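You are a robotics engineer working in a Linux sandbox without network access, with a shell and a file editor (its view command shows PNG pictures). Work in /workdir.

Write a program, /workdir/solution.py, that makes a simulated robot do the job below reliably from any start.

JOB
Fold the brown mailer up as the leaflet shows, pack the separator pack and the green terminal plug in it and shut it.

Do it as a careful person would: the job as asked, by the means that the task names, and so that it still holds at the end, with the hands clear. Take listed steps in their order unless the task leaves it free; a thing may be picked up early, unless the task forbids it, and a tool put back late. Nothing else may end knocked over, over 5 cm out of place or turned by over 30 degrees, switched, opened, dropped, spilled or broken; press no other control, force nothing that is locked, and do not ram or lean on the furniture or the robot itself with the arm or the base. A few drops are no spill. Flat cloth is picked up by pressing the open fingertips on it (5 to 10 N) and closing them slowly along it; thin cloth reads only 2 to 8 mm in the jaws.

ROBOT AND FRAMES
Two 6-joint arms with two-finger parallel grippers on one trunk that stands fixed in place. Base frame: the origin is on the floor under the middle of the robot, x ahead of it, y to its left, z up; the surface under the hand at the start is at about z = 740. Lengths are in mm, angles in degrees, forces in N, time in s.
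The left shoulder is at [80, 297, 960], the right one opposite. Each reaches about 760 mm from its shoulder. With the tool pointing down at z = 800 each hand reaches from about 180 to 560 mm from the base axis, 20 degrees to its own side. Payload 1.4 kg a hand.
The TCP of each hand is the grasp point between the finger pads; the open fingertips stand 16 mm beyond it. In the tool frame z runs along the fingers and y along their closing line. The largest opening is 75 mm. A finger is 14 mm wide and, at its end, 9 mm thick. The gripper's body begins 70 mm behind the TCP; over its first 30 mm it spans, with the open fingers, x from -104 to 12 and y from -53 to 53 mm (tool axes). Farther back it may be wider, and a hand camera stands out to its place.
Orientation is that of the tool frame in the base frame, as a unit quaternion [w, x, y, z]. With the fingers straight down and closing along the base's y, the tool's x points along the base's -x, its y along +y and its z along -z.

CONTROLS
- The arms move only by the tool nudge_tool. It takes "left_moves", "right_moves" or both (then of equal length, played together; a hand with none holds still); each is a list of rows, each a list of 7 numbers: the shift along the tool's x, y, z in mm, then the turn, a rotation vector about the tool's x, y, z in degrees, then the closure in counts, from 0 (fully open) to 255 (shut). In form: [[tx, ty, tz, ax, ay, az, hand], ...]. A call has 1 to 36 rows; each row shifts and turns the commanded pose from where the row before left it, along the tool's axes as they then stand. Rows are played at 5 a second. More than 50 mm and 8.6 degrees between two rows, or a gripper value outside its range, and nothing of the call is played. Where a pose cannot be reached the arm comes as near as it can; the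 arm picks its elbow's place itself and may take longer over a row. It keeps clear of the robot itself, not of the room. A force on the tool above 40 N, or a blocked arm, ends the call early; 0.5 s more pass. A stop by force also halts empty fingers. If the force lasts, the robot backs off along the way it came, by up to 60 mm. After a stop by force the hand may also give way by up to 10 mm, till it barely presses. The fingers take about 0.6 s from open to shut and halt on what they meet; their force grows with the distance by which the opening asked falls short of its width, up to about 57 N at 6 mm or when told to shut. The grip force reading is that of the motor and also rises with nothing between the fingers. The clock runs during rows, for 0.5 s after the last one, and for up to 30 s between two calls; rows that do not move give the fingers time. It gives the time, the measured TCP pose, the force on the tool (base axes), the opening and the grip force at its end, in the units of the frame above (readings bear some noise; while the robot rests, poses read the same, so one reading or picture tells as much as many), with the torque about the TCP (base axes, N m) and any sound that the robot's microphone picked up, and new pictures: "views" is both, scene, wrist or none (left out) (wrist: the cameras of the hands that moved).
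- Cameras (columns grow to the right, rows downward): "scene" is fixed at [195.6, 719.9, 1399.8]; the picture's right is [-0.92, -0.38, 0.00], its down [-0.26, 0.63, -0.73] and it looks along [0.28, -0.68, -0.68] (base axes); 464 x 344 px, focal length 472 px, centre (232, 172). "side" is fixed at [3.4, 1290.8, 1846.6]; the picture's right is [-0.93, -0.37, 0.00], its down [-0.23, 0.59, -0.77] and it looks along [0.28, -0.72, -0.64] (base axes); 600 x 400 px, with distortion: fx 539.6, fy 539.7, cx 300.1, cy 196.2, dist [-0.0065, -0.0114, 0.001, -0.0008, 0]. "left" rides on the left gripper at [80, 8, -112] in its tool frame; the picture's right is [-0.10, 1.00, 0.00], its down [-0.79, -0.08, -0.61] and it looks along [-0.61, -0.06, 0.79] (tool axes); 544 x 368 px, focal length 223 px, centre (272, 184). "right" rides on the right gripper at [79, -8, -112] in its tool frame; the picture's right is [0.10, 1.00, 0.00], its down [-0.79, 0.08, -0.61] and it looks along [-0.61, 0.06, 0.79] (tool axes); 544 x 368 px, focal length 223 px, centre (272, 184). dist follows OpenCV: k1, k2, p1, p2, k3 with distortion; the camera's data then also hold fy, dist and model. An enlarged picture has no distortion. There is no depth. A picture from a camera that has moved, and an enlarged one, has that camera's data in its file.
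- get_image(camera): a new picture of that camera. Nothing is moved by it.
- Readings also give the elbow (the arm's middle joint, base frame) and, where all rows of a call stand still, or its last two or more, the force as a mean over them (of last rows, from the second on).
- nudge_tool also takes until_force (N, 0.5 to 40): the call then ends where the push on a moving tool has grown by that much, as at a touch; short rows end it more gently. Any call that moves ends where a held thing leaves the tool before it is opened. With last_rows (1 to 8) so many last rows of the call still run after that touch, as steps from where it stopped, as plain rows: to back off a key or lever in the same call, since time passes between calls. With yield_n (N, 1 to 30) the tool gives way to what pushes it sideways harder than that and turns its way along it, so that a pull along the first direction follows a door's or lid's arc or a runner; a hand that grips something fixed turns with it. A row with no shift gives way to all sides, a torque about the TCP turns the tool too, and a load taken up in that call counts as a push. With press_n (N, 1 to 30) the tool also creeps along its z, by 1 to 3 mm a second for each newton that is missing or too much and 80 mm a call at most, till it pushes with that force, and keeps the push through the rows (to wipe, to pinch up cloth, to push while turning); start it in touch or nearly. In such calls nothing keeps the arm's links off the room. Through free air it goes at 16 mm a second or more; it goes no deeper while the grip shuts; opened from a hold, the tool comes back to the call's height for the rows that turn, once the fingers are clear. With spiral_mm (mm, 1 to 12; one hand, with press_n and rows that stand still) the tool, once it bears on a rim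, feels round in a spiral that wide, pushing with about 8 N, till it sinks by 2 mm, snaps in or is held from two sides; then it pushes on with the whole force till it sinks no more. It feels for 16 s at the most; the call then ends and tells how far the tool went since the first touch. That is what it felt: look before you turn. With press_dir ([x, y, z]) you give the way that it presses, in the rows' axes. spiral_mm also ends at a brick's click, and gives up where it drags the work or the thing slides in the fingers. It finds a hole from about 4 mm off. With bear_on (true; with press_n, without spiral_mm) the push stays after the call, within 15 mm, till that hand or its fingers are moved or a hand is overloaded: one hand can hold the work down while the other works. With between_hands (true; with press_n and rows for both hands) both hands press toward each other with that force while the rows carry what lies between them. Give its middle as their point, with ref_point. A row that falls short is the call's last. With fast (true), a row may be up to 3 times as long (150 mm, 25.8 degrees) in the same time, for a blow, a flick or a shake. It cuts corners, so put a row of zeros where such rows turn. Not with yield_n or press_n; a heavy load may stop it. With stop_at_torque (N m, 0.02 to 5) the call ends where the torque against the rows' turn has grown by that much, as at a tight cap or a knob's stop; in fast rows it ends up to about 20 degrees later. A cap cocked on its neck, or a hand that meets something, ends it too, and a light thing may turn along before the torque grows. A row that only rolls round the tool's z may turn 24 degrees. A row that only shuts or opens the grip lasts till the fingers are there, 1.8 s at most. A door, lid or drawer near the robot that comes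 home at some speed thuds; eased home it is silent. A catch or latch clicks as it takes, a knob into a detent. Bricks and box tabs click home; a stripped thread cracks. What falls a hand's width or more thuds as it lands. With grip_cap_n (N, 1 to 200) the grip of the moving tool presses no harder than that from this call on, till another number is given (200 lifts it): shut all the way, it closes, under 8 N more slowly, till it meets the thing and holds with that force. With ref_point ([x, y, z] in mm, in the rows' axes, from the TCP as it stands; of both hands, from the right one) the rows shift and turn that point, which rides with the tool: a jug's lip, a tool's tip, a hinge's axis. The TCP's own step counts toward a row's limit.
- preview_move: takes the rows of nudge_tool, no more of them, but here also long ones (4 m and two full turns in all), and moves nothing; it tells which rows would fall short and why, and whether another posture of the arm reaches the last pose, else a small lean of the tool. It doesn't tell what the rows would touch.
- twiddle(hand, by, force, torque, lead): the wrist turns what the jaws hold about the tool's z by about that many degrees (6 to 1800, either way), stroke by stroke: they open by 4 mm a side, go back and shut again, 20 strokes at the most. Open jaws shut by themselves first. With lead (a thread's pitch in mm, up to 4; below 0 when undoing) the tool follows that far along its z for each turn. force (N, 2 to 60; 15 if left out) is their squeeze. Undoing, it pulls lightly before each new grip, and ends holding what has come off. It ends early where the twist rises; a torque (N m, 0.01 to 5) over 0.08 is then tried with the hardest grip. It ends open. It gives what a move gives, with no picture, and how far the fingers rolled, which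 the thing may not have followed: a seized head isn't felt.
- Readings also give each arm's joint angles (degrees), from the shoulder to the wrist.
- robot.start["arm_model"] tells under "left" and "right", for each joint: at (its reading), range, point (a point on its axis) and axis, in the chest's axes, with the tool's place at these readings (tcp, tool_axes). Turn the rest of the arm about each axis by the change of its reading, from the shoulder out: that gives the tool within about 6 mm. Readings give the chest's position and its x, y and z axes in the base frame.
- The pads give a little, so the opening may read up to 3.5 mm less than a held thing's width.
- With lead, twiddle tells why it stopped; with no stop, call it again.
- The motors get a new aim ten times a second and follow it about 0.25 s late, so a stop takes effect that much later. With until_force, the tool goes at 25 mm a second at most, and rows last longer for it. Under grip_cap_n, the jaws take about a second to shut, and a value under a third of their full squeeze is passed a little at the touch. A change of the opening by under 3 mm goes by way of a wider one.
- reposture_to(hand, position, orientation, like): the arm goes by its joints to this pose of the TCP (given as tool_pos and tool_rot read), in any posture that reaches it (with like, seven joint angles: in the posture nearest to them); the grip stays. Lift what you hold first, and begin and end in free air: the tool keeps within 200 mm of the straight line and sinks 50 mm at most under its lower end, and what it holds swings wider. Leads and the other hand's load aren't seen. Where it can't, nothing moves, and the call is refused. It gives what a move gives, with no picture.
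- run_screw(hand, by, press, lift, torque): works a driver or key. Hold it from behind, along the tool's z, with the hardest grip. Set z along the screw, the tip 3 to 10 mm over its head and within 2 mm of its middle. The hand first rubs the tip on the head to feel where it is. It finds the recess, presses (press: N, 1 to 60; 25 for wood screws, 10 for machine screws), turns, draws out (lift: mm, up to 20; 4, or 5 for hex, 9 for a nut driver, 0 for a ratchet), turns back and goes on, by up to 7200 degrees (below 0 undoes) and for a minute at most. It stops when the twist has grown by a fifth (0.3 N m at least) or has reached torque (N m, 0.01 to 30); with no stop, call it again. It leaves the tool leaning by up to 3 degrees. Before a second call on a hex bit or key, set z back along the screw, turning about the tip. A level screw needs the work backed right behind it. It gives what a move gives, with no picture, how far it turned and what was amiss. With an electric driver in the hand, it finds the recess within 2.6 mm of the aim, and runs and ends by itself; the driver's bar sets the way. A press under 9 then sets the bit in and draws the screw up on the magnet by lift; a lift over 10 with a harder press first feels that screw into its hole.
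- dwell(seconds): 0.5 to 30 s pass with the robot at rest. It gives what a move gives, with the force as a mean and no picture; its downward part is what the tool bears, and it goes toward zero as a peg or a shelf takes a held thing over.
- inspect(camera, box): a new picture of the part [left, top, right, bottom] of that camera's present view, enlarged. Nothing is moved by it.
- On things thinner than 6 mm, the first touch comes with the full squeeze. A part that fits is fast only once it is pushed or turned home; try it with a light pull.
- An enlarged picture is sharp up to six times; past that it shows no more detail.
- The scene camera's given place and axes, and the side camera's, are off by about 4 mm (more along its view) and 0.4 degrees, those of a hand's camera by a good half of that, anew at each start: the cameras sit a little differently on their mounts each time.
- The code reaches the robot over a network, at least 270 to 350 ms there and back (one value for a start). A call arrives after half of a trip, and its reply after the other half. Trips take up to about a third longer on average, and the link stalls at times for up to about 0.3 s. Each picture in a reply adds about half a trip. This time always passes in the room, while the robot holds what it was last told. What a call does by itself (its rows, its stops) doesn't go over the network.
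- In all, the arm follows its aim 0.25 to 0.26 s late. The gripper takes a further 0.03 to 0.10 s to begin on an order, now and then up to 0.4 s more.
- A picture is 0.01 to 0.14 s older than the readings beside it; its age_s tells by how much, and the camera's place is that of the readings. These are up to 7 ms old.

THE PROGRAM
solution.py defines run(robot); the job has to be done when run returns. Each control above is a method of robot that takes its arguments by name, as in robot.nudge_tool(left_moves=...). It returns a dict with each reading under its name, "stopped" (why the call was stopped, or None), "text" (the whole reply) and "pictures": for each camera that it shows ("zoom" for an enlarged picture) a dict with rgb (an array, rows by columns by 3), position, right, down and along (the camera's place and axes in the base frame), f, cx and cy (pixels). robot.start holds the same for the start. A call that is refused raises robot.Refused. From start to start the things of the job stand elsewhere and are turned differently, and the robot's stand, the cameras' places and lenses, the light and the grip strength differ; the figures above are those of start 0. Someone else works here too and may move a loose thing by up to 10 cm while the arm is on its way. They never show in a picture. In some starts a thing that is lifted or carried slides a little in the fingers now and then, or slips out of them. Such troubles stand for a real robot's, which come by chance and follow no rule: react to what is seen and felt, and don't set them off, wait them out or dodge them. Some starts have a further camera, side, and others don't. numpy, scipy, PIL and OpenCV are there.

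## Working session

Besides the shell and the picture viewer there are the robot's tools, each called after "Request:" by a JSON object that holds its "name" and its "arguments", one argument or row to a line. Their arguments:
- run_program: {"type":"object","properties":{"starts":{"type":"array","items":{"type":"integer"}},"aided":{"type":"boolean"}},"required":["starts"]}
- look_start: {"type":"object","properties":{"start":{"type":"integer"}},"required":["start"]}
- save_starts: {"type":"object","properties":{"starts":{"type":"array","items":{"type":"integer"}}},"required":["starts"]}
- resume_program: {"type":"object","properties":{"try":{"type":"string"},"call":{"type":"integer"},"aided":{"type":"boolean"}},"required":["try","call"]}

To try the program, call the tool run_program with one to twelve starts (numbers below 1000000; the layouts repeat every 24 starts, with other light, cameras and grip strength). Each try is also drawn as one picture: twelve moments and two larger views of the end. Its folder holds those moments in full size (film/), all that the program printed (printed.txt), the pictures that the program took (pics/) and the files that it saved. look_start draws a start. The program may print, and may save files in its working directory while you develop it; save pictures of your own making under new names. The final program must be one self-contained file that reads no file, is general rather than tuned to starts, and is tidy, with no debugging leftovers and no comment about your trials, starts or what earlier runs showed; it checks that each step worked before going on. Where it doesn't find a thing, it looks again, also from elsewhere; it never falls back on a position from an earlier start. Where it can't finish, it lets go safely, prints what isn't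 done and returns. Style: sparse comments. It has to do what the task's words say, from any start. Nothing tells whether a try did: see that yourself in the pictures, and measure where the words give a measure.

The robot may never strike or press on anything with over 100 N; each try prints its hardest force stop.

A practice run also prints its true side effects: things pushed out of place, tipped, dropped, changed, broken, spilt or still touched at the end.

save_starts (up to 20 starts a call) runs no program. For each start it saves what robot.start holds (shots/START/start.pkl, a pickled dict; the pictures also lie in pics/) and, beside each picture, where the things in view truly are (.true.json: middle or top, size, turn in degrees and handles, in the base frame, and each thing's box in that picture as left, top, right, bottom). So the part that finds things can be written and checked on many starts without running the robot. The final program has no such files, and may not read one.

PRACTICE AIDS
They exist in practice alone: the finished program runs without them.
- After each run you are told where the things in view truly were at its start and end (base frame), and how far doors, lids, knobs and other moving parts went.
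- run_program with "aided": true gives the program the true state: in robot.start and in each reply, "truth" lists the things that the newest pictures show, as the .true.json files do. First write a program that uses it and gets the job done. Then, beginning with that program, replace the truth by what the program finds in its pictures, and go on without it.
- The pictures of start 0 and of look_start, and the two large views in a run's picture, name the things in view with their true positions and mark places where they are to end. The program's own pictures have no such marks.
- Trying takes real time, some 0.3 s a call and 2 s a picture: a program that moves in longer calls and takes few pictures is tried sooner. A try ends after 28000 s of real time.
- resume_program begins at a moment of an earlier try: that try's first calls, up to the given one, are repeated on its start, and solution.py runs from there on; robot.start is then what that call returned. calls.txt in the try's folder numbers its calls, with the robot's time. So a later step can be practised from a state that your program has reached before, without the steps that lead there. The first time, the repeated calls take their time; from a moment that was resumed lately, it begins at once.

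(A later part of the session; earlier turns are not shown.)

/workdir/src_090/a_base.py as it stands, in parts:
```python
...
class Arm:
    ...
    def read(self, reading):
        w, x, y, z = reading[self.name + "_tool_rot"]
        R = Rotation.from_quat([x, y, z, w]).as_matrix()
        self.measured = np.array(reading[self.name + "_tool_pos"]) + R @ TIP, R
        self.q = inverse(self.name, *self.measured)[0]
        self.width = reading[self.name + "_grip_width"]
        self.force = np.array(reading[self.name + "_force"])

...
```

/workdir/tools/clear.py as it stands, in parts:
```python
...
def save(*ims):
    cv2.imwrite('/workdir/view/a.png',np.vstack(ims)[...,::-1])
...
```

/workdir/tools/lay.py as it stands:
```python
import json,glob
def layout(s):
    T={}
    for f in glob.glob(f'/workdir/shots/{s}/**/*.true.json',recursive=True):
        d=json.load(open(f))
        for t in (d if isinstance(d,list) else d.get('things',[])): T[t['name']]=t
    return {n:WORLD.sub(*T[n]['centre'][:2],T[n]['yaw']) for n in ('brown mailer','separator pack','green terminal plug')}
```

```bash
cd /workdir && cat -n src/e_job.py | sed -n 330,560p
```

```text
   330	        arms.go("right", Aim(grip=SHUT), wait=3)
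   331	        self.note("regripped")
   332	        arms.go("right", *[on(a)._replace(force=-3 * UP) for a in between(0, 90, 6)], wait=1)
   333	        self.note("stroke")
   334	        arms.dwell(20)
   335	        arms.go("right", *map(on, between(84, 0, 6)), Aim(force=NONE), wait=1)
   336	        self.box, self.angles["back wall"] = PASS_SPOT, 47
   337	        self.note("tipped")
   338	
   339	    def raise_front(self):
   340	        arms, start, tilt = self.arms, self.box, self.angles["back wall"]
   341	        up = tipped(start, tilt)
   342	        arms.go("left", on_front_wall(up, 0, 75)._replace(grip=gap(65)), swing=True, wait=1)
   343	        self.note("before")
   344	        arms.go("left", on_front_wall(up, 0), step=15, wait=1)
   345	        arms.go("left", Aim(grip=SHUT), wait=3)
   346	        self.note("gripped")
   347	        arms.go("right", Aim(grip=gap(36)), wait=1)
   348	        arms.go("right", on_back_ear(start, "right", 0, 10, EAR_SPOT, 90))
   349	        self.aside("right", out=260)
   350	        arms.go("left", *[on_front_wall(tipped(blend(start, BEND_SPOT, t / 2), tilt * (1 - t)), 90 * t) for t in np.linspace(0, 1, 10)],
   351	                *[on_front_wall(blend(start, BEND_SPOT, t), 90) for t in np.linspace(0.5, 1, 6)], wait=1)
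   352	        arms.go("left", Aim(force=-6 * UP), wait=2)
   353	        self.angles["front wall"] = 90
   354	        self.box = BEND_SPOT.sub(0, BEND_SPOT.local(arms["left"].pose()[0])[1] + HALF_DEPTH + 1)
   355	        self.watch("right")
   356	        self.look("right", free=["back wall", "front wall"])
   357	        spot = self.box.local(arms["left"].pose()[0])[::2]
   358	        self.note("upright", spot)
   359	        arms.go("left", *[on_front_wall(self.box, a, 0, spot)._replace(force=-3 * UP) for a in between(90, 148, 6)], wait=1)
   360	        self.note("over")
   361	        arms.dwell(30)
   362	        arms.dwell(10)
   363	        arms.go("left", *[on_front_wall(self.box, a, 0, spot) for a in between(140, 90, 6)], Aim(force=-12 * UP), wait=1)
   364	        self.look("right", scan={"back wall": (15, 55)}, free=["front wall"])
   365	
   366	    def watch(self, hand):
   367	        side = self.box.side(hand)
   368	        self.arms.go(hand, Aim(side(205, -65, 130), side.tool(295, 28), OPEN), step=35, swing=True, wait=2)
   369	
   370	    def turn_front_ear(self, hand, camera, leans, toward):
   371	        """Sweeps an ear in with a fingertip; the hand leans from the first angle to the second on the way."""
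   372	        arms, side, name = self.arms, self.box.side(hand), hand + " front ear"
   373	        corner = side.sub(83.4, -HALF_DEPTH - 35 * cos(self.angles["front wall"]))
   374	
   375	        def behind(a, z=32, off=6):
   376	            return Aim(corner(39 * cos(a) + off * sin(a), 39 * sin(a) - off * cos(a), z),
   377	                       side.tool(camera, np.interp(a, (0, 90), leans), toward), SHUT)
   378	        for attempt in range(3):
   379	            arms.go(hand, behind(0, 70, 18), swing=True)
   380	            arms.go(hand, behind(0, off=18), wait=1)
   381	            arms.go(hand, *map(behind, between(0, 155 + 7 * attempt)), wait=8 + 60 * attempt)
   382	            self.note("over")
   383	            arms.go(hand, *map(behind, between(150, 105)), behind(100, 50), behind(80, 68), behind(30, 80, 25),
   384	                    Aim(side(205, -65, 120), side.tool(295, 28)), Aim(grip=OPEN), wait=2)
   385	            self.look(hand, scan={name: (0, 120)}, free=["front wall"])
   386	            if self.angles[name] > 77:
   387	                return
   388	        raise Trouble(f"the {name} did not stay turned in")
   389	
   390	    def raise_back(self):
   391	        arms, spot = self.arms, (22, 24)
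   392	        self.hold("right", 122, 0, (255, 38, 345), 0, 6)
   393	        arms.go("left", Aim(force=NONE), Aim(grip=gap(24)), wait=1)
   394	        arms.go("left", on_front_wall(self.box, 90, 90))
   395	        self.look("left", scan={"back wall": (15, 55)}, free=["front wall"])
   396	        self.grip_back_ear("left", 48, spot)
   397	        self.rise("right")
   398	        self.aside("right", out=260)
   399	        start, wall = self.box, self.angles["back wall"]
   400	        arms.go("left", *[on_back_ear(blend(start, WORK_SPOT, t), "left", wall + (86 - wall) * t, 48, spot)
   401	                          for t in np.linspace(0, 1, 12)], wait=1)
   402	        arms.go("left", on_back_ear(WORK_SPOT, "left", 88, 48, spot, ear=88)._replace(force=-12 * UP), wait=1)
   403	        self.box = WORK_SPOT
   404	        self.angles.update({"back wall": 88, "left back ear": 88})
   405	        self.watch("right")
   406	        self.look("right", scan={"right inner wall": (10, 75)}, free=["back wall", "lid", "right back ear", "front wall", "right front ear"])
   407	
   408	    def roll_side(self, hand, give=0):
   409	        """Lifts the side with one finger, rolls the inner wall down between both, and presses the tabs home with the palm."""
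   410	        arms = self.arms
   411	
   412	        def finger(x, z, width, tilt, lean=45, back=0):
   413	            side = self.box.side(hand)
   414	            p = side(x, lean - 17 + back, z) + side.R @ ry(tilt)[:, 0] * width / 2
   415	            return Aim(p, side.tool(270, lean, first=ry(tilt)), gap(width))
   416	
   417	        def pushing(outer, inner, width, tilt, depth):
   418	            x, _, z = round_hinge(58.2, outer + inner, 6, depth)
   419	            return finger(HALF_WIDTH + 65 * cos(outer) + x, max(65 * sin(outer) + z, 7), width, tilt)
   420	        for _ in range(3):
   421	            arms.heard, extra = "", max(self.angles[hand + " inner wall"] - 25, 0)
   422	            if self.angles.get(hand + " outer wall", 0) < 20:
   423	                arms.go(hand, finger(225, 80, 0, 35), swing=True)
   424	                arms.go(hand, finger(225, 18, 0, 35), finger(225, 7, 0, 35), wait=1)
   425	                lift = [pushing(outer, min(inner + 1.3 * extra, 88), *hold, depth + extra / 4) for outer, inner, *hold, depth in SIDE_LIFT]
   426	            else:
   427	                arms.go(hand, self.straddle(hand, 95), swing=True)
   428	                lift = [finger(*stage) for stage in SIDE_CATCH]
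   429	            arms.go(hand, *lift, step=10, slippery=True)
   430	            self.note("up")
   431	            arms.go(hand, pushing(90, 90, 52, 22, 14), finger(44, 48, 44, 14, 50), finger(47, 37, 41, 6, 55), finger(48, 33, 40, 3, 57),
   432	                    step=10, wait=1, slippery=True)
   433	            self.note("over")
   434	            arms.settle(hand, tries=2)
   435	            arms.go(hand, finger(59.5, 30, 30, 0, 57), finger(72.5, 27, 18, -3, 57), finger(80, 24, 10, -4, 57, 4 + give),
   436	                    step=8, wait=3, slippery=True)
   437	            self.note("narrow")
   438	            for width, tilt, force, back in LOCKING_GRIPS:
   439	                high, low = (finger(78 - tilt / 2, z, width, tilt, 57, back + give) for z in (19, 11))
   440	                stroke = [low._replace(force=-8 * UP)] * 5 + [low._replace(force=-force * UP)] * 7 + [high]
   441	                arms.go(hand, *[aim._replace(at=low.R @ [0, 0, -88]) for aim in stroke], step=4, wait=2, slippery=True)
   442	                self.note("pressed", width, force)
   443	                if arms.heard.count("click") > 1:
   444	                    break
   445	            arms.go(hand, finger(80, 20, 13, -4, 57, 4), finger(72, 32, 24, -2, 55), step=8, wait=2, slippery=True)
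   446	            self.angles.update({f"{hand} {name}": 90 for name in ("outer wall", "wall top", "inner wall", "front ear", "back ear")})
   447	            if "click" in arms.heard:
   448	                return
   449	            self.look_at_side(hand)
   450	        raise Trouble(f"the tabs of the {hand} wall did not click home")
   451	
   452	    def look_at_side(self, hand):
   453	        """Lets go of a side that is not locked and sees how far it springs back."""
   454	        names = [f"{hand} {name}" for name in ("outer wall", "wall top", "inner wall")]
   455	        self.leave_side(hand)
   456	        self.watch(hand)
   457	        views = self.views(hand)
   458	        box = track(views, self.box, self.angles, unsure=names, reaches=(14, 8, 5))[0]
   459	        states = [{**self.angles, **dict(zip(names, state))} for state in LOOSE_SIDES]
   460	        self.angles = max(states, key=lambda angles: evidence(views, Shape(box, angles), names[0]))
   461	        self.look(hand, free=["back wall"])
   462	
   463	    def straddle(self, hand, z):
   464	        side = self.box.side(hand)
   465	        return Aim(side(83.3, 20, z), side.tool(270, 45), gap(24))
   466	
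   467	    def clamp_side(self, hand):
   468	        self.arms.go(hand, self.straddle(hand, 30), wait=1)
   469	        self.arms.go(hand, Aim(grip=SHUT), wait=3)
   470	        self.arms.go(hand, Aim(force=-13 * UP), wait=1)
   471	
   472	    def leave_back_ear(self):
   473	        self.arms.go("left", Aim(force=NONE), Aim(grip=gap(24)), wait=1)
   474	        self.arms.go("left", on_back_ear(self.box, "left", 88, 40, (22, 24), 85))
   475	        self.watch("left")
   476	        self.look("left", scan={"left inner wall": (10, 75)}, free=["back wall", "lid", "left back ear", "front wall"])
   477	
   478	    def carry(self, hand, goal):
   479	        """Slides the mailer to a spot with the hand that holds it."""
   480	        start, aim = self.box, self.arms[hand].aim
   481	        spot = np.r_[start.local(self.arms[hand].pose()[0])[:2], aim.p[2] - TABLE]
   482	        frames = [blend(start, goal, t) for t in np.linspace(0, 1, 8)[1:]]
   483	        self.arms.go(hand, *[Aim(f(*spot), f.R @ start.R.T @ aim.R, force=-2 * UP) for f in frames], wait=1)
   484	        self.arms.settle(hand)
   485	        self.box = goal
   486	
   487	    def leave_side(self, hand):
   488	        self.arms.go(hand, Aim(force=NONE), Aim(grip=gap(24)), wait=1, slippery=True)
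   489	        self.arms.go(hand, self.straddle(hand, 95))
   490	
   491	    def clamp_lid(self, hand):
   492	        """Pinches the lid from above, across the tuck's crease."""
   493	        arms = self.arms
   494	        arms.go(hand, on_lid(self.box, hand, self.angles, spot=(108, 236))._replace(grip=gap(50)), swing=True, wait=2)
   495	        self.look(*HANDS, free=["back wall", "lid", "tuck flap"])
   496	        arms.go(hand, *[on_lid(self.box, hand, self.angles, spot=spot) for spot in ((100, 236), (60, 226), (40, 203))], step=15, wait=1)
   497	        arms.settle(hand)
   498	        arms.go(hand, Aim(grip=SHUT), wait=3)
   499	        arms.go(hand, Aim(force=-5 * UP), wait=1)
   500	        self.note("clamped")
   501	
   502	    def leave_lid(self, hand):
   503	        self.arms.go(hand, Aim(grip=gap(40)), wait=2)
   504	        self.arms.go(hand, *[on_lid(self.box, hand, self.angles, spot=spot) for spot in ((60, 228), (108, 238))])
   505	
   506	    def fold_wing(self, hand):
   507	        arms, side, name = self.arms, self.box.side(hand), hand + " lid wing"
   508	
   509	        def behind(a, up=0, off=6):
   510	            t = min(a / 100, 1)
   511	            wing = unfold(side, {**self.angles, "right lid wing": a})["right lid wing"]
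   512	            return Aim(wing(77.8 + 39, 178 + up, -off), side.tool(270, 22 + 20 * t, 345 - 60 * t), SHUT)
   513	        for attempt in range(3):
   514	            start = max(self.angles.get(name, 0) - 15, 0)
   515	            arms.go(hand, behind(start, 50, 20), swing=True)
   516	            arms.go(hand, behind(start, off=20), wait=1)
   517	            arms.go(hand, *map(behind, between(start, 174 + 5 * attempt)), wait=1)
   518	            arms.insist(hand, 6)
   519	            arms.dwell(5 + 10 * attempt)
   520	            self.note("over")
   521	            arms.go(hand, *map(behind, between(165, 70)), behind(60, off=20), wait=1)
   522	            self.watch_lid(hand)
   523	            self.look(hand, scan={name: (0, 120)}, free=["lid"])
   524	            if self.angles[name] > 87:
   525	                return
   526	        raise Trouble(f"the {name} did not stay folded")
   527	
   528	    def watch_lid(self, hand):
   529	        side = self.box.side(hand)
   530	        self.arms.go(hand, Aim(side(170, -50, 190), side.tool(300, 45), OPEN), step=35, swing=True, wait=2)
   531	
   532	    def watch_front(self):
   533	        self.arms.go("right", Aim(self.box(90, -185, 165), self.box.tool(295, 45), OPEN), step=35, swing=True, wait=2)
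   534	
   535	    def clamp_corner(self):
   536	        """The right hand clamps its wall near the front, so that the mailer can neither slide nor tip."""
   537	        arms = self.arms
   538	        arms.go("right", Aim(self.box(83.3, -60, 110), self.box.tool(270, 50), gap(36)), Aim(self.box(83.3, -17, 84)), wait=1)
   539	        arms.settle("right", tries=2)
   540	        arms.go("right", Aim(self.box(83.3, -17, 44)), step=8, wait=2)
   541	        arms.go("right", Aim(grip=SHUT), wait=3)
   542	        arms.go("right", Aim(force=-8 * UP), wait=1)
   543	        self.note("corner", self.box.local(arms["right"].pose()[0]))
   544	
   545	    def turn_tuck(self):
   546	        """Creases the tuck by turning it in the fingers, then draws the lid half down by it."""
   547	        arms = self.arms
   548	
   549	        def on(lid, tuck, press=0, out=0):
   550	            return on_lid(self.box, "left", posed(self.angles, lid, tuck), out, "tuck flap", (30, 242))._replace(force=-press * UP)
   551	        seen, lid = (self.lid_tilt(), self.angles["tuck flap"]), -4
   552	        arms.go("left", on(*seen, out=70)._replace(grip=gap(44)), on(*seen, out=25), wait=1)
   553	        arms.go("left", on(*seen), on(lid, 0)._replace(grip=gap(30)), step=12, wait=1)
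   554	        self.clamp_corner()
   555	        arms.settle("left")
   556	        arms.go("left", Aim(grip=SHUT), wait=3)
   557	        most = next((a for a in range(102, 70, -3) if arms.reaches("left", on(lid, a + 1, 4))), 70)
   558	        arms.go("left", *[on(lid, a, 3) for a in between(0, most, 6)], wait=1)
   559	        arms.dwell(15)
   560	        self.note("turned", most)
```

```bash
cd /workdir && cat -n src/e_job.py | sed -n 560,780p; tail -30 runs/092_start122/calls.txt | cut -c1-300
```

```text
   560	        self.note("turned", most)
   561	        arms.go("left", *[on(lid, a, 3) for a in between(most, 55, 6)], wait=1)
   562	        self.release("right")
   563	        self.watch_front()
   564	        self.note("unclamped")
   565	        most = next((a for a in range(56, 35, -3) if arms.reaches("left", on(a + 1, 40, 2))), 35)
   566	        arms.go("left", *[on(a, 55 - 15 * a / most, np.clip(4 - a / 10, 1, 3)) for a in between(lid, most, 5)], wait=1)
   567	        arms.dwell(15)
   568	        self.note("lowered", most)
   569	        arms.go("left", on(most - 12, 47), on(25, 53), Aim(), Aim(grip=gap(44)), step=12, wait=2)
   570	        arms.go("left", on(25, 53, out=75))
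   571	        self.angles = posed(self.angles, 25, 53)
   572	        self.note("free")
   573	        arms.go("left", Aim(self.box(-140, -50, 215)))
   574	
   575	    def bend_tuck(self):
   576	        self.carry("left", TUCK_SPOT)
   577	        self.leave_lid("left")
   578	        self.watch_front()
   579	        self.look(*HANDS, free=["back wall", "lid", "tuck flap"])
   580	        for _ in range(3):
   581	            self.turn_tuck()
   582	            self.look_at_lid()
   583	            if self.angles["tuck flap"] > 33:
   584	                return
   585	        raise Trouble("the tuck did not stay folded")
   586	
   587	    def lid_tilt(self):
   588	        return self.angles["lid"] + self.angles["back wall"] - 90
   589	
   590	    def tuck_tip(self):
   591	        return self.box.local(unfold(self.box, self.angles)["tuck flap"](0, 272, 0))
   592	
   593	    def look_at_lid(self):
   594	        self.arms.go("left", Aim(self.box(-130, 0, 225), self.box.tool(180, 40), OPEN), swing=True, wait=2)
   595	        self.watch_front()
   596	        fit = self.look(*HANDS, scan={"lid": (0, 100), "tuck flap": (0, 100)}, free=["back wall"], least=160)
   597	        if self.lid_tilt() > 80:
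   598	            # The edges of a lid that is nearly shut are easily mixed up with the walls'.
   599	            self.angles = posed({**self.angles, "back wall": 86}, 90, 85)
   600	            if self.look(*HANDS, free=["back wall", "lid"]).share < fit.share:
   601	                self.box, self.angles = fit.box, fit.angles
   602	
   603	    def steer(self, lid, tuck):
   604	        """Moves the fingertip on the tuck by as much as the seen angles are off the wanted ones."""
   605	        arms, wanted = self.arms, posed(self.angles, lid, tuck)
   606	        shift = on_tuck(self.box, wanted).p - on_tuck(self.box, self.angles).p
   607	        arms.go("right", Aim(arms["right"].pose()[0] + shift, force=None), step=5, wait=1)
   608	        for hand in HANDS:
   609	            arms.insist(hand)
   610	        self.angles = wanted
   611	        self.look("right", scan={name: (wanted[name] - 15, wanted[name] + 15) for name in ("lid", "tuck flap")})
   612	        self.note(lid, tuck, self.tuck_tip(), arms["left"].aim.force @ self.box.R, arms["right"].aim.force @ self.box.R)
   613	
   614	    def tuck_in(self, pressing):
   615	        """One fingertip backs the mailer; the other bends the tuck and steers it in behind the front wall."""
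   616	        arms = self.arms
   617	        arms.go("left", Aim(self.box(-70, 100, 150), self.box.tool(180, 42, 150), SHUT), Aim(self.box(4, 82, 50)), wait=1)
   618	        arms.go("left", Aim(self.box(4, 58, 48)), step=6, wait=1)
   619	        arms.settle("left")
   620	        self.look(*HANDS, free=["back wall", "lid", "tuck flap"])
   621	        arms.go("right", on_tuck(self.box, self.angles, 35), on_tuck(self.box, self.angles, 5), wait=1)
   622	        arms.settle("right")
   623	        arms.go("right", on_tuck(self.box, self.angles), wait=1)
   624	        lid = max(self.lid_tilt() + 2, 44)
   625	        self.steer(lid, self.angles["tuck flap"] + 10)
   626	        self.steer(lid, 88)
   627	        for _ in range(4):
   628	            self.steer(lid + 2, 110)
   629	            if self.tuck_tip()[1] > -47:
   630	                self.steer(62, 109)
   631	                self.steer(72, 101)
   632	                if pressing:
   633	                    return self.press_home()
   634	                break
   635	        arms.move({"right": [on_tuck(self.box, self.angles, 12), Aim(self.box(0, -80, 120))], "left": [Aim(force=NONE)]}, step=6, wait=2)
   636	        arms.go("left", Aim(self.box(-10, 85, 60)), Aim(self.box(-90, 90, 170)))
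   637	
   638	    def press_home(self):
   639	        """While one fingertip holds the tuck through the notch, the other comes round and presses the lid down."""
   640	        arms = self.arms
   641	        arms.move({"right": [Aim(arms["right"].pose()[0], force=self.box.R @ [0, 2, -6])], "left": [Aim(force=NONE)]}, wait=2)
   642	        self.note("held")
   643	        arms.go("left", Aim(self.box(0, 78, 54)), Aim(self.box(-12, 72, 125), self.box.tool(180, 42, 135)),
   644	                Aim(self.box(-25, 15, 112)), wait=1)
   645	        self.look("right", scan={"lid": (45, 95)})
   646	        self.note("round")
   647	        if self.lid_tilt() > 66:
   648	            arms.go("left", Aim(self.box(-25, 15, 80)), Aim(self.box(-25, 15, 69), force=-3 * UP), step=6, wait=2)
   649	            self.note("pressed")
   650	        arms.go("right", Aim(force=NONE), Aim(self.box(0, -75, 70)), Aim(self.box(0, -100, 110)), step=8, wait=2)
   651	        self.note("right off")
   652	        arms.go("left", Aim(force=NONE), Aim(self.box(-25, 15, 80)), Aim(self.box(-90, 30, 190)))
   653	
   654	    def press_flush(self, inset):
   655	        """Presses the lid with one fingertip till the other lands on the side wall's top."""
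   656	        arms, x = self.arms, 74 - inset
   657	        arms.go("right", Aim(self.box(x, -25, 135), self.box.tool(270, 30), gap(10)), Aim(self.box(x, -25, 95)), wait=1)
   658	        arms.settle("right", tries=2)
   659	        arms.go("right", Aim(self.box(x, -25, 62), force=-6 * UP), step=5, wait=3)
   660	        self.note("flush", self.box.local(arms["right"].pose()[0]))
   661	        self.rise("right", 45)
   662	
   663	    def square_up(self):
   664	        """Presses the front and back walls in against their springing."""
   665	        arms, box = self.arms, self.box
   666	
   667	        def pinch(out, force=0):
   668	            return {"left": [Aim(box(16, 56 + out, 53), force=box.R @ [0, -force, 0])],
   669	                    "right": [Aim(box(16, -56 - out, 40), force=box.R @ [0, force, 0])]}
   670	        arms.move({"left": [Aim(box(-70, 100, 150), box.tool(180, 42, 150), SHUT), Aim(box(16, 82, 53))],
   671	                   "right": [Aim(box(40, -95, 110), box.tool(270, 42), SHUT), Aim(box(16, -80, 40))]}, wait=1)
   672	        arms.move(pinch(6), step=6, wait=1)
   673	        for force in (3, 6, 9):
   674	            arms.move(pinch(0, force), step=3, wait=2)
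   675	            self.note("squeezed", force)
   676	        arms.dwell(20)
   677	        self.note("dwelt")
   678	        arms.move(pinch(6), step=6)
   679	        arms.move(pinch(28), step=6, wait=1)
   680	        self.note("squared")
   681	        arms.move({"left": [Aim(box(-10, 88, 70)), Aim(box(-90, 90, 170))], "right": [Aim(box(30, -120, 130))]})
   682	
   683	    def shut(self):
   684	        presses = 0
   685	        for attempt in range(12):
   686	            tucked = self.lid_tilt() > 66
   687	            if tucked:
   688	                self.press_flush(2 * presses)
   689	                self.square_up()
   690	                presses += 1
   691	            else:
   692	                self.tuck_in(pressing=attempt % 3 < 2)
   693	            self.look_at_lid()
   694	            if tucked and self.lid_tilt() > 88:
   695	                return
   696	        raise Trouble("the lid would not stay shut")
   697	
   698	    def lay_out(self):
   699	        self.aside(*HANDS)
   700	        self.find_flat(*HANDS)
   701	        self.slide()
   702	
   703	    def lift_flaps(self):
   704	        for hand in HANDS:
   705	            self.hold(OTHER[hand], 125, 0, (0, 30), flat=True)
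   706	            self.pry(hand, hand + " inner wall", 5, -15, 17)
   707	            self.pry(hand, hand + " back ear", 80, 22, 13)
   708	            self.rise(OTHER[hand])
   709	            self.aside(*HANDS)
   710	
   711	    def crease_back_ears(self):
   712	        for hand in HANDS[::-1]:
   713	            self.hold(OTHER[hand], 48, 5, (0, 20))
   714	            self.crease(hand, hand + " back ear", 84, 178)
   715	            self.rise(OTHER[hand])
   716	            self.aside(*HANDS)
   717	
   718	    def raise_walls(self):
   719	        self.tip_back()
   720	        self.raise_front()
   721	        self.turn_front_ear("right", 255, (42, 56), 347)
   722	        self.raise_back()
   723	
   724	    def lock_sides(self):
   725	        self.roll_side("right", give=3)
   726	        self.clamp_side("right")
   727	        self.leave_back_ear()
   728	        self.turn_front_ear("left", 270, (22, 22), 275)
   729	        self.roll_side("left")
   730	        self.leave_side("left")
   731	        self.watch_lid("left")
   732	        self.look("left", free=["back wall", "lid"])
   733	        self.carry("right", PACK_SPOT)
   734	        self.leave_side("right")
   735	        self.watch_lid("right")
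   736	        self.look(*HANDS, free=["back wall", "lid"])
   737	
   738	    def fold_wings(self):
   739	        for hand in HANDS:
   740	            self.watch_lid(hand)
   741	        self.clamp_lid("right")
   742	        self.fold_wing("left")
   743	        self.leave_lid("right")
   744	        self.watch_lid("right")
   745	        self.clamp_lid("left")
   746	        self.fold_wing("right")
   747	
   748	    def note(self, *a):
   749	        pass
   750	
   751	
   752	STAGES = ((Job.survey, "find the mailer"), (Job.clear_table, "make room"), (Job.lay_out, "lay the blank out"),
   753	          (Job.lift_flaps, "lift the flaps' edges"), (Job.crease_back_ears, "crease the back ears"),
   754	          (Job.raise_walls, "raise the front and back walls"), (Job.lock_sides, "roll and lock the sides"),
   755	          (Job.pack, "pack the separator pack and the plug"), (Job.fold_wings, "fold the wings"),
   756	          (Job.bend_tuck, "fold the tuck"), (Job.shut, "shut the lid"))
   757	
   758	
   759	def run(robot):
   760	    job = Job(robot)
   761	    for i, (stage, _) in enumerate(STAGES):
   762	        try:
   763	            stage(job)
   764	        except (Trouble, robot.Refused) as trouble:
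   765	            for hand in 2 * HANDS:
   766	                with suppress(Trouble, robot.Refused):
   767	                    job.release(hand)
   768	            print(f"Stopped because {trouble}. Not done:", "; ".join(name for _, name in STAGES[i:]))
   769	            return
   770	    print("The mailer is folded, packed and shut.")
167 222.1 s preview_move
168 225.4 s nudge_tool
169 225.7 s get_image
170 226.7 s preview_move
171 228.3 s nudge_tool
172 229.4 s nudge_tool
173 229.9 s preview_move
174 235.3 s nudge_tool
175 235.7 s preview_move
176 237.2 s nudge_tool
177 237.6 s preview_move
178 240.1 s nudge_tool
179 240.4 s get_image
180 241.8 s preview_move
181 245.4 s nudge_tool
182 245.8 s get_image
183 246.8 s preview_move
184 250.3 s nudge_tool
185 250.7 s get_image
186 251.3 s get_image
187 252.8 s get_image
188 254.1 s preview_move
189 254.5 s preview_move
190 254.9 s preview_move
191 255.3 s preview_move
192 255.7 s preview_move
193 256.0 s preview_move
194 260.3 s nudge_tool
195 261.0 s get_image
196 262.0 s preview_move
```

```bash
cd /workdir && cat -n src/c_wpush.py; cat dev.py | head -150; cat drv.py; ls runs/092_start122 runs/092_start122/film runs/092_start122/pics | head -60
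```

```text
     1	
     2	# ---------------------------------------------------------------- sliding the flat blank
     3	
     4	FRICTION_CENTRE, FRICTION_RADIUS = 70j, 140.0
     5	BEAM_WIDTH = 40
     6	BLANK_HULL = np.array(both_halves([(45, -113), (133, -113), (211, -50), (211, 50), (170, 122), (130, 195), (65, 272)])) @ [1, 1j]
     7	Shove = namedtuple("Shove", "place out shifts turns")
     8	
     9	
    10	def make_shoves():
    11	    """Strokes of a fingertip in a corner of the blank, and how the blank follows; points are complex numbers."""
    12	    shoves = []
    13	    for s in (1, -1):
    14	        for x, y, out, cone in ((138.5, -60, -45, 56), (138.5, 60, 45, 56), (79.5, 220, 50, 50), (215, 0, 0, 24),
    15	                                (50, -119, -90, 24), (190, -56, -90, 24), (190, 56, 90, 24), (135.5, 177, 0, 20)):
    16	            place, away = complex(s * x, y), complex(s * cos(out), sin(out))
    17	            for off in np.linspace(-cone, cone, 1 + 2 * round(cone / 14)):
    18	                push, arm = -away * np.exp(1j * np.radians(off)), place - FRICTION_CENTRE
    19	                spin = (arm.conjugate() * push).imag / FRICTION_RADIUS ** 2 + 1e-9
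    20	                pole = FRICTION_CENTRE + 1j * push / spin
    21	                for length in (8, 15, 25, 40, 60, 85, 120, 170):
    22	                    turns = np.exp(1j * np.linspace(0, 1, 7) * np.sign(spin) * length / abs(place - pole))
    23	                    if length < 100 or cone > 40:
    24	                        shoves.append(Shove(place, away, pole * (1 - turns), turns))
    25	    return shoves
    26	
    27	
    28	SHOVES = make_shoves()
    29	
    30	
    31	def planar(frame):
    32	    return complex(*frame.origin[:2]), complex(*frame.R[:2, 0])
    33	
    34	
    35	def reach_cost(hand, points):
    36	    """Far strokes cost more, most of all outward ones, in which the fingertip digs into the table."""
    37	    r = np.abs(points - complex(*FOOT[hand][:2]))
    38	    cost = np.maximum(r - 400, 0) / 15 + np.maximum(280 - points.real, 0) / 4
    39	    outward = np.maximum(r[..., -1] - r.min(-1), 0) * np.clip((r[..., -1] - 380) / 60, 0.1, 1) / 2
    40	    return np.where((points.real > 240) & (r > 220) & (r < 570), cost, np.inf).max(-1) + outward
    41	
    42	
    43	def plan_shove(box, goal, keep_off, failed):
    44	    """The first of a few strokes that bring the blank nearest to the goal, and the hand for it."""
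    45	    places, shifts, turns = (np.array([getattr(s, k) for s in SHOVES]) for k in ("place", "shifts", "turns"))
    46	    shifts, turns = shifts[:, ::3], turns[:, ::3]
    47	    effort = 14 + np.abs(shifts[:, -1] + (turns[:, -1] - 1) * places) / 25
    48	    (at, heading), (goal_at, goal_heading) = planar(box), planar(goal)
    49	    far_goal = goal_at.real + 280
    50	    far = max((at + heading * BLANK_HULL).real.max(), far_goal) + 3
    51	    at, heading, spent, first, best = np.array([at]), np.array([heading]), np.zeros(1), None, (np.inf, None, None)
    52	    for _ in range(5):
    53	        ats, headings = at[:, None, None] + heading[:, None, None] * shifts, heading[:, None, None] * turns
    54	        reach = np.array([reach_cost(h, ats + headings * places[:, None]) for h in HANDS])
    55	        hull = ats[..., 1:, None] + headings[..., 1:, None] * BLANK_HULL
    56	        centre = ats[..., -1] + headings[..., -1] * FRICTION_CENTRE
    57	        cost = spent[:, None] + effort + reach.min(0) + 3 * np.maximum(hull.real.max((-1, -2)) - far, 0) + np.maximum(340 - centre.real, 0)
    58	        cost += np.maximum(hull[..., -1, :].real.max(-1) - far_goal, 0) / 8
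    59	        for thing in keep_off:
    60	            cost += np.maximum(90 - np.abs(hull - thing).min((-1, -2)), 0)
    61	        if first is None:
    62	            cost += 1000 * np.isin(places, failed)
    63	        miss = np.hypot(np.abs(centre - goal_at - goal_heading * FRICTION_CENTRE), 170 * np.angle(headings[..., -1] / goal_heading))
    64	        i, j = np.unravel_index(np.argsort((cost + 1.5 * miss).ravel())[:BEAM_WIDTH], cost.shape)
    65	        first = [(SHOVES[b], HANDS[reach[:, a, b].argmin()]) if first is None else first[a] for a, b in zip(i, j)]
    66	        at, heading, spent = ats[i, j, -1], headings[i, j, -1], cost[i, j]
    67	        score = spent + 4 * miss[i, j]
    68	        if score.min() < best[0]:
    69	            best = score.min(), *first[score.argmin()]
    70	    return best[1:]
    71	
    72	
    73	def reaching(hand, p, least=0):
    74	    """Fingers down at a point, the camera outward, the hand leaning toward its shoulder as far as it must."""
    75	    side = WORLD.sub(0, 0, -90).side(hand)
    76	    way = (FOOT[hand] - p) @ side.R
    77	    return side.tool(0, np.clip((np.hypot(*way[:2]) - 450) / 3.2, least, 50), azimuth(way))
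import sys,pickle,glob,numpy as np
np.set_printoptions(precision=1,suppress=True,linewidth=220)
G={}
for f in sorted(glob.glob('/workdir/src/*.py')): exec(compile(open(f).read(),f,'exec'),globals())
def truth(r): return {t['name'].replace('brown mailer ',''):t for t in r.get('truth',[])}
def short(n): return ''.join(w[0] for w in n.split())
def angles(r):
    T=truth(r); m=T.get('brown mailer',{})
    return str((m.get('centre'),m.get('yaw'),m.get('tilt'))).replace('.0','')+' '+' '.join(f"{short(n)}={t['now']:.0f}" for n,t in sorted(T.items()) if 'now' in t and abs(t['now'])>1.5 and not(n.split()[-1] in('ear','wall','top') and n!='back wall' and n!='front wall' and abs(t['now']-90)<3.5))
def tframe(r): m=truth(r)['brown mailer']; return Frame([*m['centre'][:2],740],rz(m['yaw']))
def oldcal(A):
    for h in HANDS:
        x=pickle.load(open(f'/workdir/cal22_{h}.pkl','rb')); e=np.array([x[:6],x[12:18],x[24:30]]); e[0,0]-=e[2,0]*np.radians(20); A[h].recalibrate(e,x[6:12])
def sync(A,h,up=0):
    p,R=A[h].measured; p=p+[0,0,up]; q=Rotation.from_matrix(R).as_quat()
    A.take(A.robot.reposture_to(hand=h,position=list(map(float,p-R@TIP)),orientation=list(map(float,np.roll(q,1))),like=list(A.reply[h+'_joint angles'])))
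    A[h].resync(); A[h].command=(p,R)
def show(A,h,F,tag=''):
    p,R=A[h].pose(); a=A[h].aim
    print(tag,h[0],'p',F.local(p),'e',(p-a.p)@F.R,'dR',unrot(R@a.R.T)@F.R,'F',A[h].force@F.R,'w',A[h].width,angles(A.reply))
def proj(pic,P):
    d=np.asarray(P,float)-pic['position']; z=d@pic['along']
    return np.stack([d@pic['right']/z*pic['f']+pic['cx'],d@pic['down']/z*pic['f']+pic['cy']],-1)
def zoom(A,P,r,cam='scene',tag='',start=22):
    pic=pickle.load(open(f'/workdir/shots/{start}/start.pkl','rb'))['pictures'][cam]
    c=proj(pic,P); k=r*pic['f']/((np.array(P)-pic['position'])@pic['along']); H,W=pic['rgb'].shape[:2]
    kx=k*W/H; x=np.clip(c[0],kx,W-kx); y=np.clip(c[1],k,H-k)
    r=A.robot.inspect(camera=cam,box=[int(max(0,x-kx)),int(max(0,y-k)),int(min(W,x+kx)),int(min(H,y+k))])
    print('  Z',tag,angles(r)); return r
class Counting:
    def __init__(s,r): s._r=r; s.n=0; s.t=0; s.last={}; s.seen={}; s.start=r.start; s.Refused=r.Refused
    def __getattr__(s,k):
        f=getattr(s._r,k)
        def g(**a): s.n+=1; return f(**a)
        return g
def heights(r): return ' '.join(f"{short(n)}:{t['handles'][0][2]-741:.0f}" for n,t in sorted(truth(r).items()) if 'handles' in t)
def begin(robot,ups=(0,0)):
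    robot=Counting(robot); A=Arms(robot); oldcal(A)
    for h,u in zip(HANDS,ups): sync(A,h,u)
    return robot,A
def see(A,cam='scene'):
    r=A.robot.get_image(camera=cam); return r
class Map:
    def __init__(s,B,r): s.T=tframe(r); s.B=B
    def __call__(s,r):
        F=tframe(r); return Frame(s.B(*s.T.local(F.origin)),s.B.R@s.T.R.T@F.R)
import os,time
class Logging(Counting):
    def __getattr__(s,k):
        f=getattr(s._r,k)
        def g(**a):
            s.n+=1; r=f(**a)
            if 'truth' in r:
                s.last=r
                for t in r['truth']:
                    if 'centre' in t and t['name'] in ('brown mailer','separator pack','green terminal plug'):
                        c=np.array([*t['centre'],t['yaw']]); o=s.seen.get(t['name'])
                        if t['name']!='brown mailer' and (o is None or np.abs(c-o).max()>2): print('   ITEM',s.n,t['name'][:5],c,t.get('tilt'))
                        s.seen[t['name']]=c
            if r.get('stopped'): print('   STOP',s.n,r['stopped'][:120])
            if 'time_s' in r: s.t=r['time_s']
            for l in r.get('text','').splitlines():
                if any(w in l.lower() for w in ('sound','heard','click','thud')): print('   SOUND',s.n,l[:100])
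            return r
        return g
def est(J): return ' '.join(f"{short(n)}={a:.0f}" for n,a in sorted(J.angles.items()) if abs(a)>1.5)
class Dev(Job):
    M=None; saved=0
    def views(s,*hands):
        V=[]; s.raw=[]; s.T={}
        for h in hands:
            r=s.robot.get_image(camera=h); V.append(View(r['pictures'][h],s.arms[h])); s.T.update(truth(r))
            s.raw.append((r['pictures'][h],V[-1].camera.origin,V[-1].camera.R))
        return V
    def look(s,*hands,**k):
        before=(s.box.origin,s.box.R,dict(s.angles)); out=Job.look(s,*hands,**k); r={'truth':list(s.T.values())}; e=''
        if s.M and 'brown mailer' in s.T: F=s.M(r); e=f"err{F.local(s.box.origin)[:2]} {wrap(azimuth(s.box.R[:,0])-azimuth(F.R[:,0])):.1f}"
        s.saved+=1; pickle.dump((s.raw,before,k,(s.box.origin,s.box.R,dict(s.angles)),s.T),open(f'look{s.saved:03d}.pkl','wb'))
        print(f'L{s.saved}',''.join(h[0] for h in hands),out and f'{out[0]} {out[1]:.2f}',e,'|',' '.join(f"{short(n)}={s.angles.get(n,0):.0f}" for n in [*k.get('scan',()),*k.get('free',())]),'|',angles(r)); return out
    def find_flat(s,*hands):
        b=s.box; out=Job.find_flat(s,*hands); r={'truth':list(s.T.values())}; e=''
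        if s.M and 'brown mailer' in s.T: F=s.M(r); e=f"err{F.local(s.box.origin)[:2]} {wrap(azimuth(s.box.R[:,0])-azimuth(F.R[:,0])):.1f}"
        print('F',e,'pred',s.box.local(b.origin)[:2],f'{azimuth(b.R[:,0]@s.box.R):.0f}','at',s.box.origin[:2],f'{azimuth(s.box.R[:,0]):.0f}'); return out
    cam=None
    def note(s,*a):
        if s.cam: s.robot.get_image(camera=s.cam)
        print('  ',*a,angles(s.robot.last),'w',*[round(s.arms[h].width,1) for h in HANDS],*([f"e{h[0]}{(s.arms[h].pose()[0]-s.arms[h].aim.p)@s.box.R} F{s.arms[h].force@s.box.R}" for h in HANDS if s.arms[h].aim.p[2]<TABLE+100 or s.arms[h].aim.grip>100] if s.cam else []))
    def mark(s,name):
        st={k:v for k,v in s.__dict__.items() if k not in('robot','arms','raw','T') and (not callable(v) or isinstance(v,(Frame,Map)))}
        pickle.dump((plain(st),plain({h:s.arms[h].__dict__ for h in HANDS}),s.robot.n),open(f'mark_{name}.pkl','wb')); print('MARK',name,'call',s.robot.n,'t',getattr(s.robot,'t',0))
    def restore(s,run,name):
        st,arms,n=pickle.load(open(f'/workdir/runs/{run}/mark_{name}.pkl','rb')); s.__dict__.update(unplain(st)); s.robot.n=n
        for h in HANDS:
            s.arms[h].__dict__.update(unplain(arms[h]))
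            if h+'_tool_pos' in s.robot.start: s.arms[h].read(s.robot.start)
def plain(x):
    if isinstance(x,Frame): return ('F!',x.origin,x.R)
    if isinstance(x,Aim): return ('A!',tuple(x))
    if isinstance(x,Map): return ('M!',plain(x.T),plain(x.B))
    if isinstance(x,dict): return {('I!',k.name) if isinstance(k,Item) else k:plain(v) for k,v in x.items()}
    return x
def unplain(x):
    if isinstance(x,dict): return {next(i for i in ITEMS if i.name==k[1]) if isinstance(k,tuple) else k:unplain(v) for k,v in x.items()}
    if isinstance(x,tuple) and len(x) and isinstance(x[0],str):
        if x[0]=='F!': return Frame(*x[1:])
        if x[0]=='A!': return Aim(*x[1])
        if x[0]=='M!': m=Map.__new__(Map); m.T,m.B=unplain(x[1]),unplain(x[2]); return m
    return x
def devjob(robot):
    J=Dev(Logging(robot)); J.robot.last=robot.start; return J

def guard(J,*stages):
    import traceback,contextlib
    end='END'
    with open('log.txt','w',buffering=1) as fh, contextlib.redirect_stdout(fh):
        try:
            for f in stages: f(J)
        except (Trouble,J.robot.Refused) as e:
            end=f"TROUBLE {str(e)[:200]} {[f'{f.name}:{f.lineno}' for f in traceback.extract_tb(e.__traceback__)[1:] if f.name not in('play','move','go','g')]}"
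        except Exception as e:
            end=f"BUG {repr(e)[:300]} {[f'{f.name}:{f.lineno}' for f in traceback.extract_tb(e.__traceback__)[1:]]}"
        print(end,'call',J.robot.n,'t',J.robot.t,angles(J.robot.last))
    print(end[:60])
exec(open('/workdir/steps.py').read())
def retruth(J):
    "after a resume: take the state from the truth"
    r=J.robot.get_image(camera='scene'); T=truth(r)
    for h in HANDS: T.update(truth(J.robot.get_image(camera=h)))
    r={'truth':list(T.values())}; J.box=J.M(r); J.angles.update({n:t['now'] for n,t in T.items() if 'now' in t}); print('START',angles(r))
exec(open('/workdir/dev.py').read())
def run(robot):
    J=devjob(robot); guard(J,*ALL)
runs/092_start122:
calls.txt
film
film.png
log.txt
mark_clear.pkl
mark_survey.pkl
pics
printed.txt
solution.py

runs/092_start122/film:
00_0s.png
01_20s.png
02_38s.png
03_57s.png
04_74s.png
05_96s.png
06_110s.png
07_130s.png
08_153s.png
09_188s.png
10_226s.png
11_262s.png

runs/092_start122/pics:
000_left.json
000_left.png
000_right.json
000_right.png
000_scene.json
000_scene.png
000_side.json
000_side.png
003_left.json
003_left.png
004_right.json
004_right.png
008_left.json
008_left.png
009_right.json
009_right.png
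012_left.json
012_left.png
013_right.json
013_right.png
017_left.json
017_left.png
018_right.json
018_right.png
022_left.json
022_left.png
023_right.json
023_right.png
026_left.json
026_left.png
027_right.json
027_right.png
031_left.json
031_left.png
```

View /workdir/runs/092_start122/film/11_262s.png

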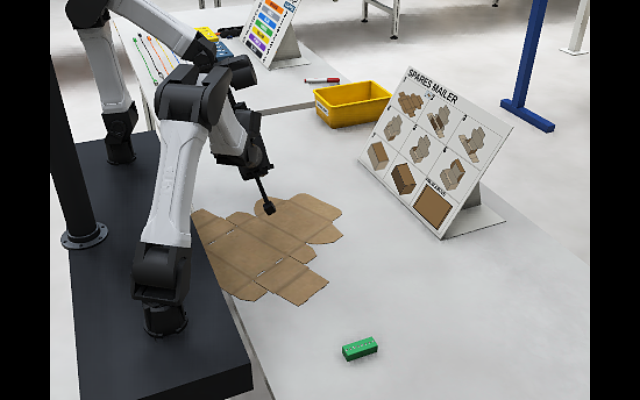

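```bash
cd /workdir && ls runs/092_start122/pics | tail -8; cat steps.py | head -40; ls tools
```

```text
215_left.json
215_left.png
217_right.json
217_right.png
218_right.json
218_right.png
227_right.json
227_right.png
def staged(i,name):
    def f(J):
        J.cam='scene' if i>=5 and name!='pack' else None
        STAGES[i][0](J) if name!='survey' else J.survey()
        if name=='survey': J.M=Map(J.box,J.robot.start); print('SURVEY',J.box.origin-J.M.T.origin)
        J.mark(name)
    f.__name__=name; return f
NAMES='survey clear slid pried ears back box pack wings tuck shut'.split()
ALL=[staged(i,n) for i,n in enumerate(NAMES)]
def after(name): return ALL[NAMES.index(name)+1:]
armchk.py
bar.py
build.py
calib0.py
calib1.py
clear.py
dry.py
gaps.py
geo.py
last.sh
lay.py
lg.sh
marg.py
margins.py
mont.py
opt.py
ov.py
quick.py
reach.py
rolls.py
seqs.py
sheet.py
side_test.py
sq.py
stiff.py
top.py
unused.py
```

```bash
cd /workdir && python3 -c "
from PIL import Image
import json
a=[Image.open(f'runs/092_start122/pics/{n}_right.png') for n in ('218','227')]
m=Image.new('RGB',(1088,368)); m.paste(a[0],(0,0)); m.paste(a[1],(544,0)); m.save('view/a122.png')
print(open('runs/092_start122/pics/227_right.json').read())
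"; cat tools/dry.py | head -60; cat tools/quick.py
```

```text
{"position": [347.5, 19.3, 818.3], "right": [-0.9199, 0.1819, -0.3474], "down": [-0.3502, 0.0172, 0.9365], "along": [0.1763, 0.9832, 0.0479], "f": 222.9, "cx": 272.0, "cy": 184.0, "age_s": 0.021}
exec(open('/workdir/tools/clear.py').read())
class Dry:
    """kinematic stand-in: follows commands exactly; reports bar / hand-hand / table closeness"""
    class Refused(Exception): pass
    def __init__(s,start=22,verbose=True):
        s.start=pickle.load(open(f'/workdir/shots/{start}/start.pkl','rb')); s.state={}; s.t=0; s.verbose=verbose; s.hook=None; s.n=0; s.min_width=0; s.table=False
        for h in HANDS: a=Arm(h,s.start); s.state[h]=[a.measured[0]-a.measured[1]@TIP,a.measured[1],0]
    def reply(s):
        r={'stopped':None,'text':'heard: click','pictures':{},'time_s':s.t}
        for h,(p,R,g) in s.state.items():
            r[h+'_tool_pos']=p; r[h+'_tool_rot']=np.roll(Rotation.from_matrix(R).as_quat(),1); r[h+'_grip_width']=max(75*(1-g/255),s.min_width); r[h+'_force']=[0,0,0]; r[h+'_joint angles']=[0]*7
        return r
    def preview_move(s,**k): s.t+=.35; return {'text':''}
    def reposture_to(s,**k): return s.reply()
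    def dwell(s,seconds): s.t+=seconds; return s.reply()
    def nudge_tool(s,**k):
        n=max(len(k.get(h+'_moves',[])) for h in HANDS); s.t+=n*.2+.85; bad={}; s.n+=1
        for i in range(n):
            for h in HANDS:
                if h+'_moves' in k:
                    r=k[h+'_moves'][i]; p,R,_=s.state[h]; s.state[h]=[p+R@r[:3],R@rot(r[3:6]),r[6]]
            if i%3==0 or i==n-1:
                aims={h:Aim(p+R@TIP,R,g) for h,(p,R,g) in s.state.items()}; C={h:cloud(h,a) for h,a in aims.items()}
                for h,(X,L) in C.items():
                    low=X[:,2]<872
                    if low.any() and X[low,0].min()<180: bad[h[0]+'BAR']=min(bad.get(h[0]+'BAR',999),X[low,0].min())
                    nt=~np.char.startswith(L,'f0')
                    if X[nt,2].min()<748 and s.table: bad[h[0]+'table']=min(bad.get(h[0]+'table',999),X[nt,2].min()-740)
                    m=inverse(h,aims[h].p,aims[h].R)[1]
                    if m<8: bad[h[0]+'margin']=min(bad.get(h[0]+'margin',99),m)
                    if s.hook: s.hook(h,X,L,bad)
                if np.linalg.norm(aims['left'].p-aims['right'].p)<330:
                    g=HM.gap((C['left'][0][::3],C['left'][1][::3]),(C['right'][0][::3],C['right'][1][::3]))
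                    if g[0]<30: key=f'gap {g[1]}-{g[2]}'; bad[key]=min(bad.get(key,99),g[0])
        if bad and s.verbose:
            import traceback; st=[f'{f.name}:{f.lineno}' for f in traceback.extract_stack()[:-1] if f.name not in('play','move','go','g','<module>')]
            print('DRY',st[-2:],{k:round(v) for k,v in bad.items()})
        return s.reply()
exec(open('/workdir/steps.py').read())
class DryJob(Job):
    def look(s,*h,scan={},free=(),least=0):
        if 'tuck flap' in scan: return Fit(200,.9,0,s.box,s.angles)
        for n,(lo,hi) in scan.items(): s.angles[n]=s.angles.get(n,-5)+10 if hi<50 else 52 if hi<70 else 42 if 'inner' in n else 80 if n=='front wall' else 92
        return Fit(200,.9,0,s.box,s.angles)
    def find_flat(s,*h): return Fit(200,.9,0,s.box,s.angles)
    def mark(s,n): print('MARK',n,round(s.robot.t))
def dryjob(B):
    D=Dry(22); J=DryJob(D); J.box=B; return J

def touches(J,lim=3,skip=()):
    def hook(h,X,L,bad):
        import traceback
        if any(f.name in skip for f in traceback.extract_stack()): return
        Fs=unfold(J.box,J.angles); near=np.linalg.norm(X-J.box.origin,axis=1)<330; X,L=X[near][::2],L[near][::2]
        for n,p in PANELS.items():
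            if Fs[n].R[2,2]<.97 and len(X):
                d=panel_dist(X,Fs[n],p.outline); i=np.argmin(d)
                if d[i]<lim: bad[f'{h[0]}:{L[i][:4]}-{short(n)}']=d[i]
    J.robot.hook=hook

import os; os.chdir('/workdir')
src=open('tools/dry.py').read(); exec(src)
import time
# quick kinematic pass without clearance clouds
class Quick(Dry):
    def nudge_tool(s,**k):
        for h in HANDS:
            for r in k.get(h+'_moves',[]):
                assert np.linalg.norm(r[:3])<=50 and np.linalg.norm(r[3:6])<=8.6 and len(k[h+'_moves'])<=36
                p,R,_=s.state[h]; s.state[h]=[p+R@r[:3],R@rot(r[3:6]),r[6]]
        return s.reply()
class Q(DryJob):
    def find_flat(s,*h): return 200,.9
    def look(s,*h,scan={},free=(),least=0):
        if 'tuck flap' in scan or 'lid' in scan: return Fit(200,.9,0,s.box,s.angles)
        return DryJob.look(s,*h,scan=scan,free=free)
    def views(s,*h): return []
exec(open('tools/lay.py').read())
for st in (2,7,16):
    J=Q(Quick(22)); L=layout(st); J.box=L['brown mailer']; J.places={i:WORLD.sub(390,y) for i,y in zip(ITEMS,(390,-390))}
    J.note=lambda *a: print(*a[:4]) if a and (a[0] in ('l','r') or isinstance(a[0],Exception)) else None
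    t=time.time(); J.lay_out(); print(st,time.time()-t)
J.note=lambda *a:None
J.lift_flaps(); J.crease_back_ears(); J.raise_walls(); J.lock_sides()
J.robot.min_width=30; J.angles.update({"lid":0,"tuck flap":0})
find_item=lambda v,item,floor=0,most=0: J.box.sub(item.spot,0,90) if floor else J.places[item]
J.pack(); J.robot.min_width=0; J.fold_wings(); J.bend_tuck(); J.tuck_in(True); J.tuck_in(False); print('ok')
```

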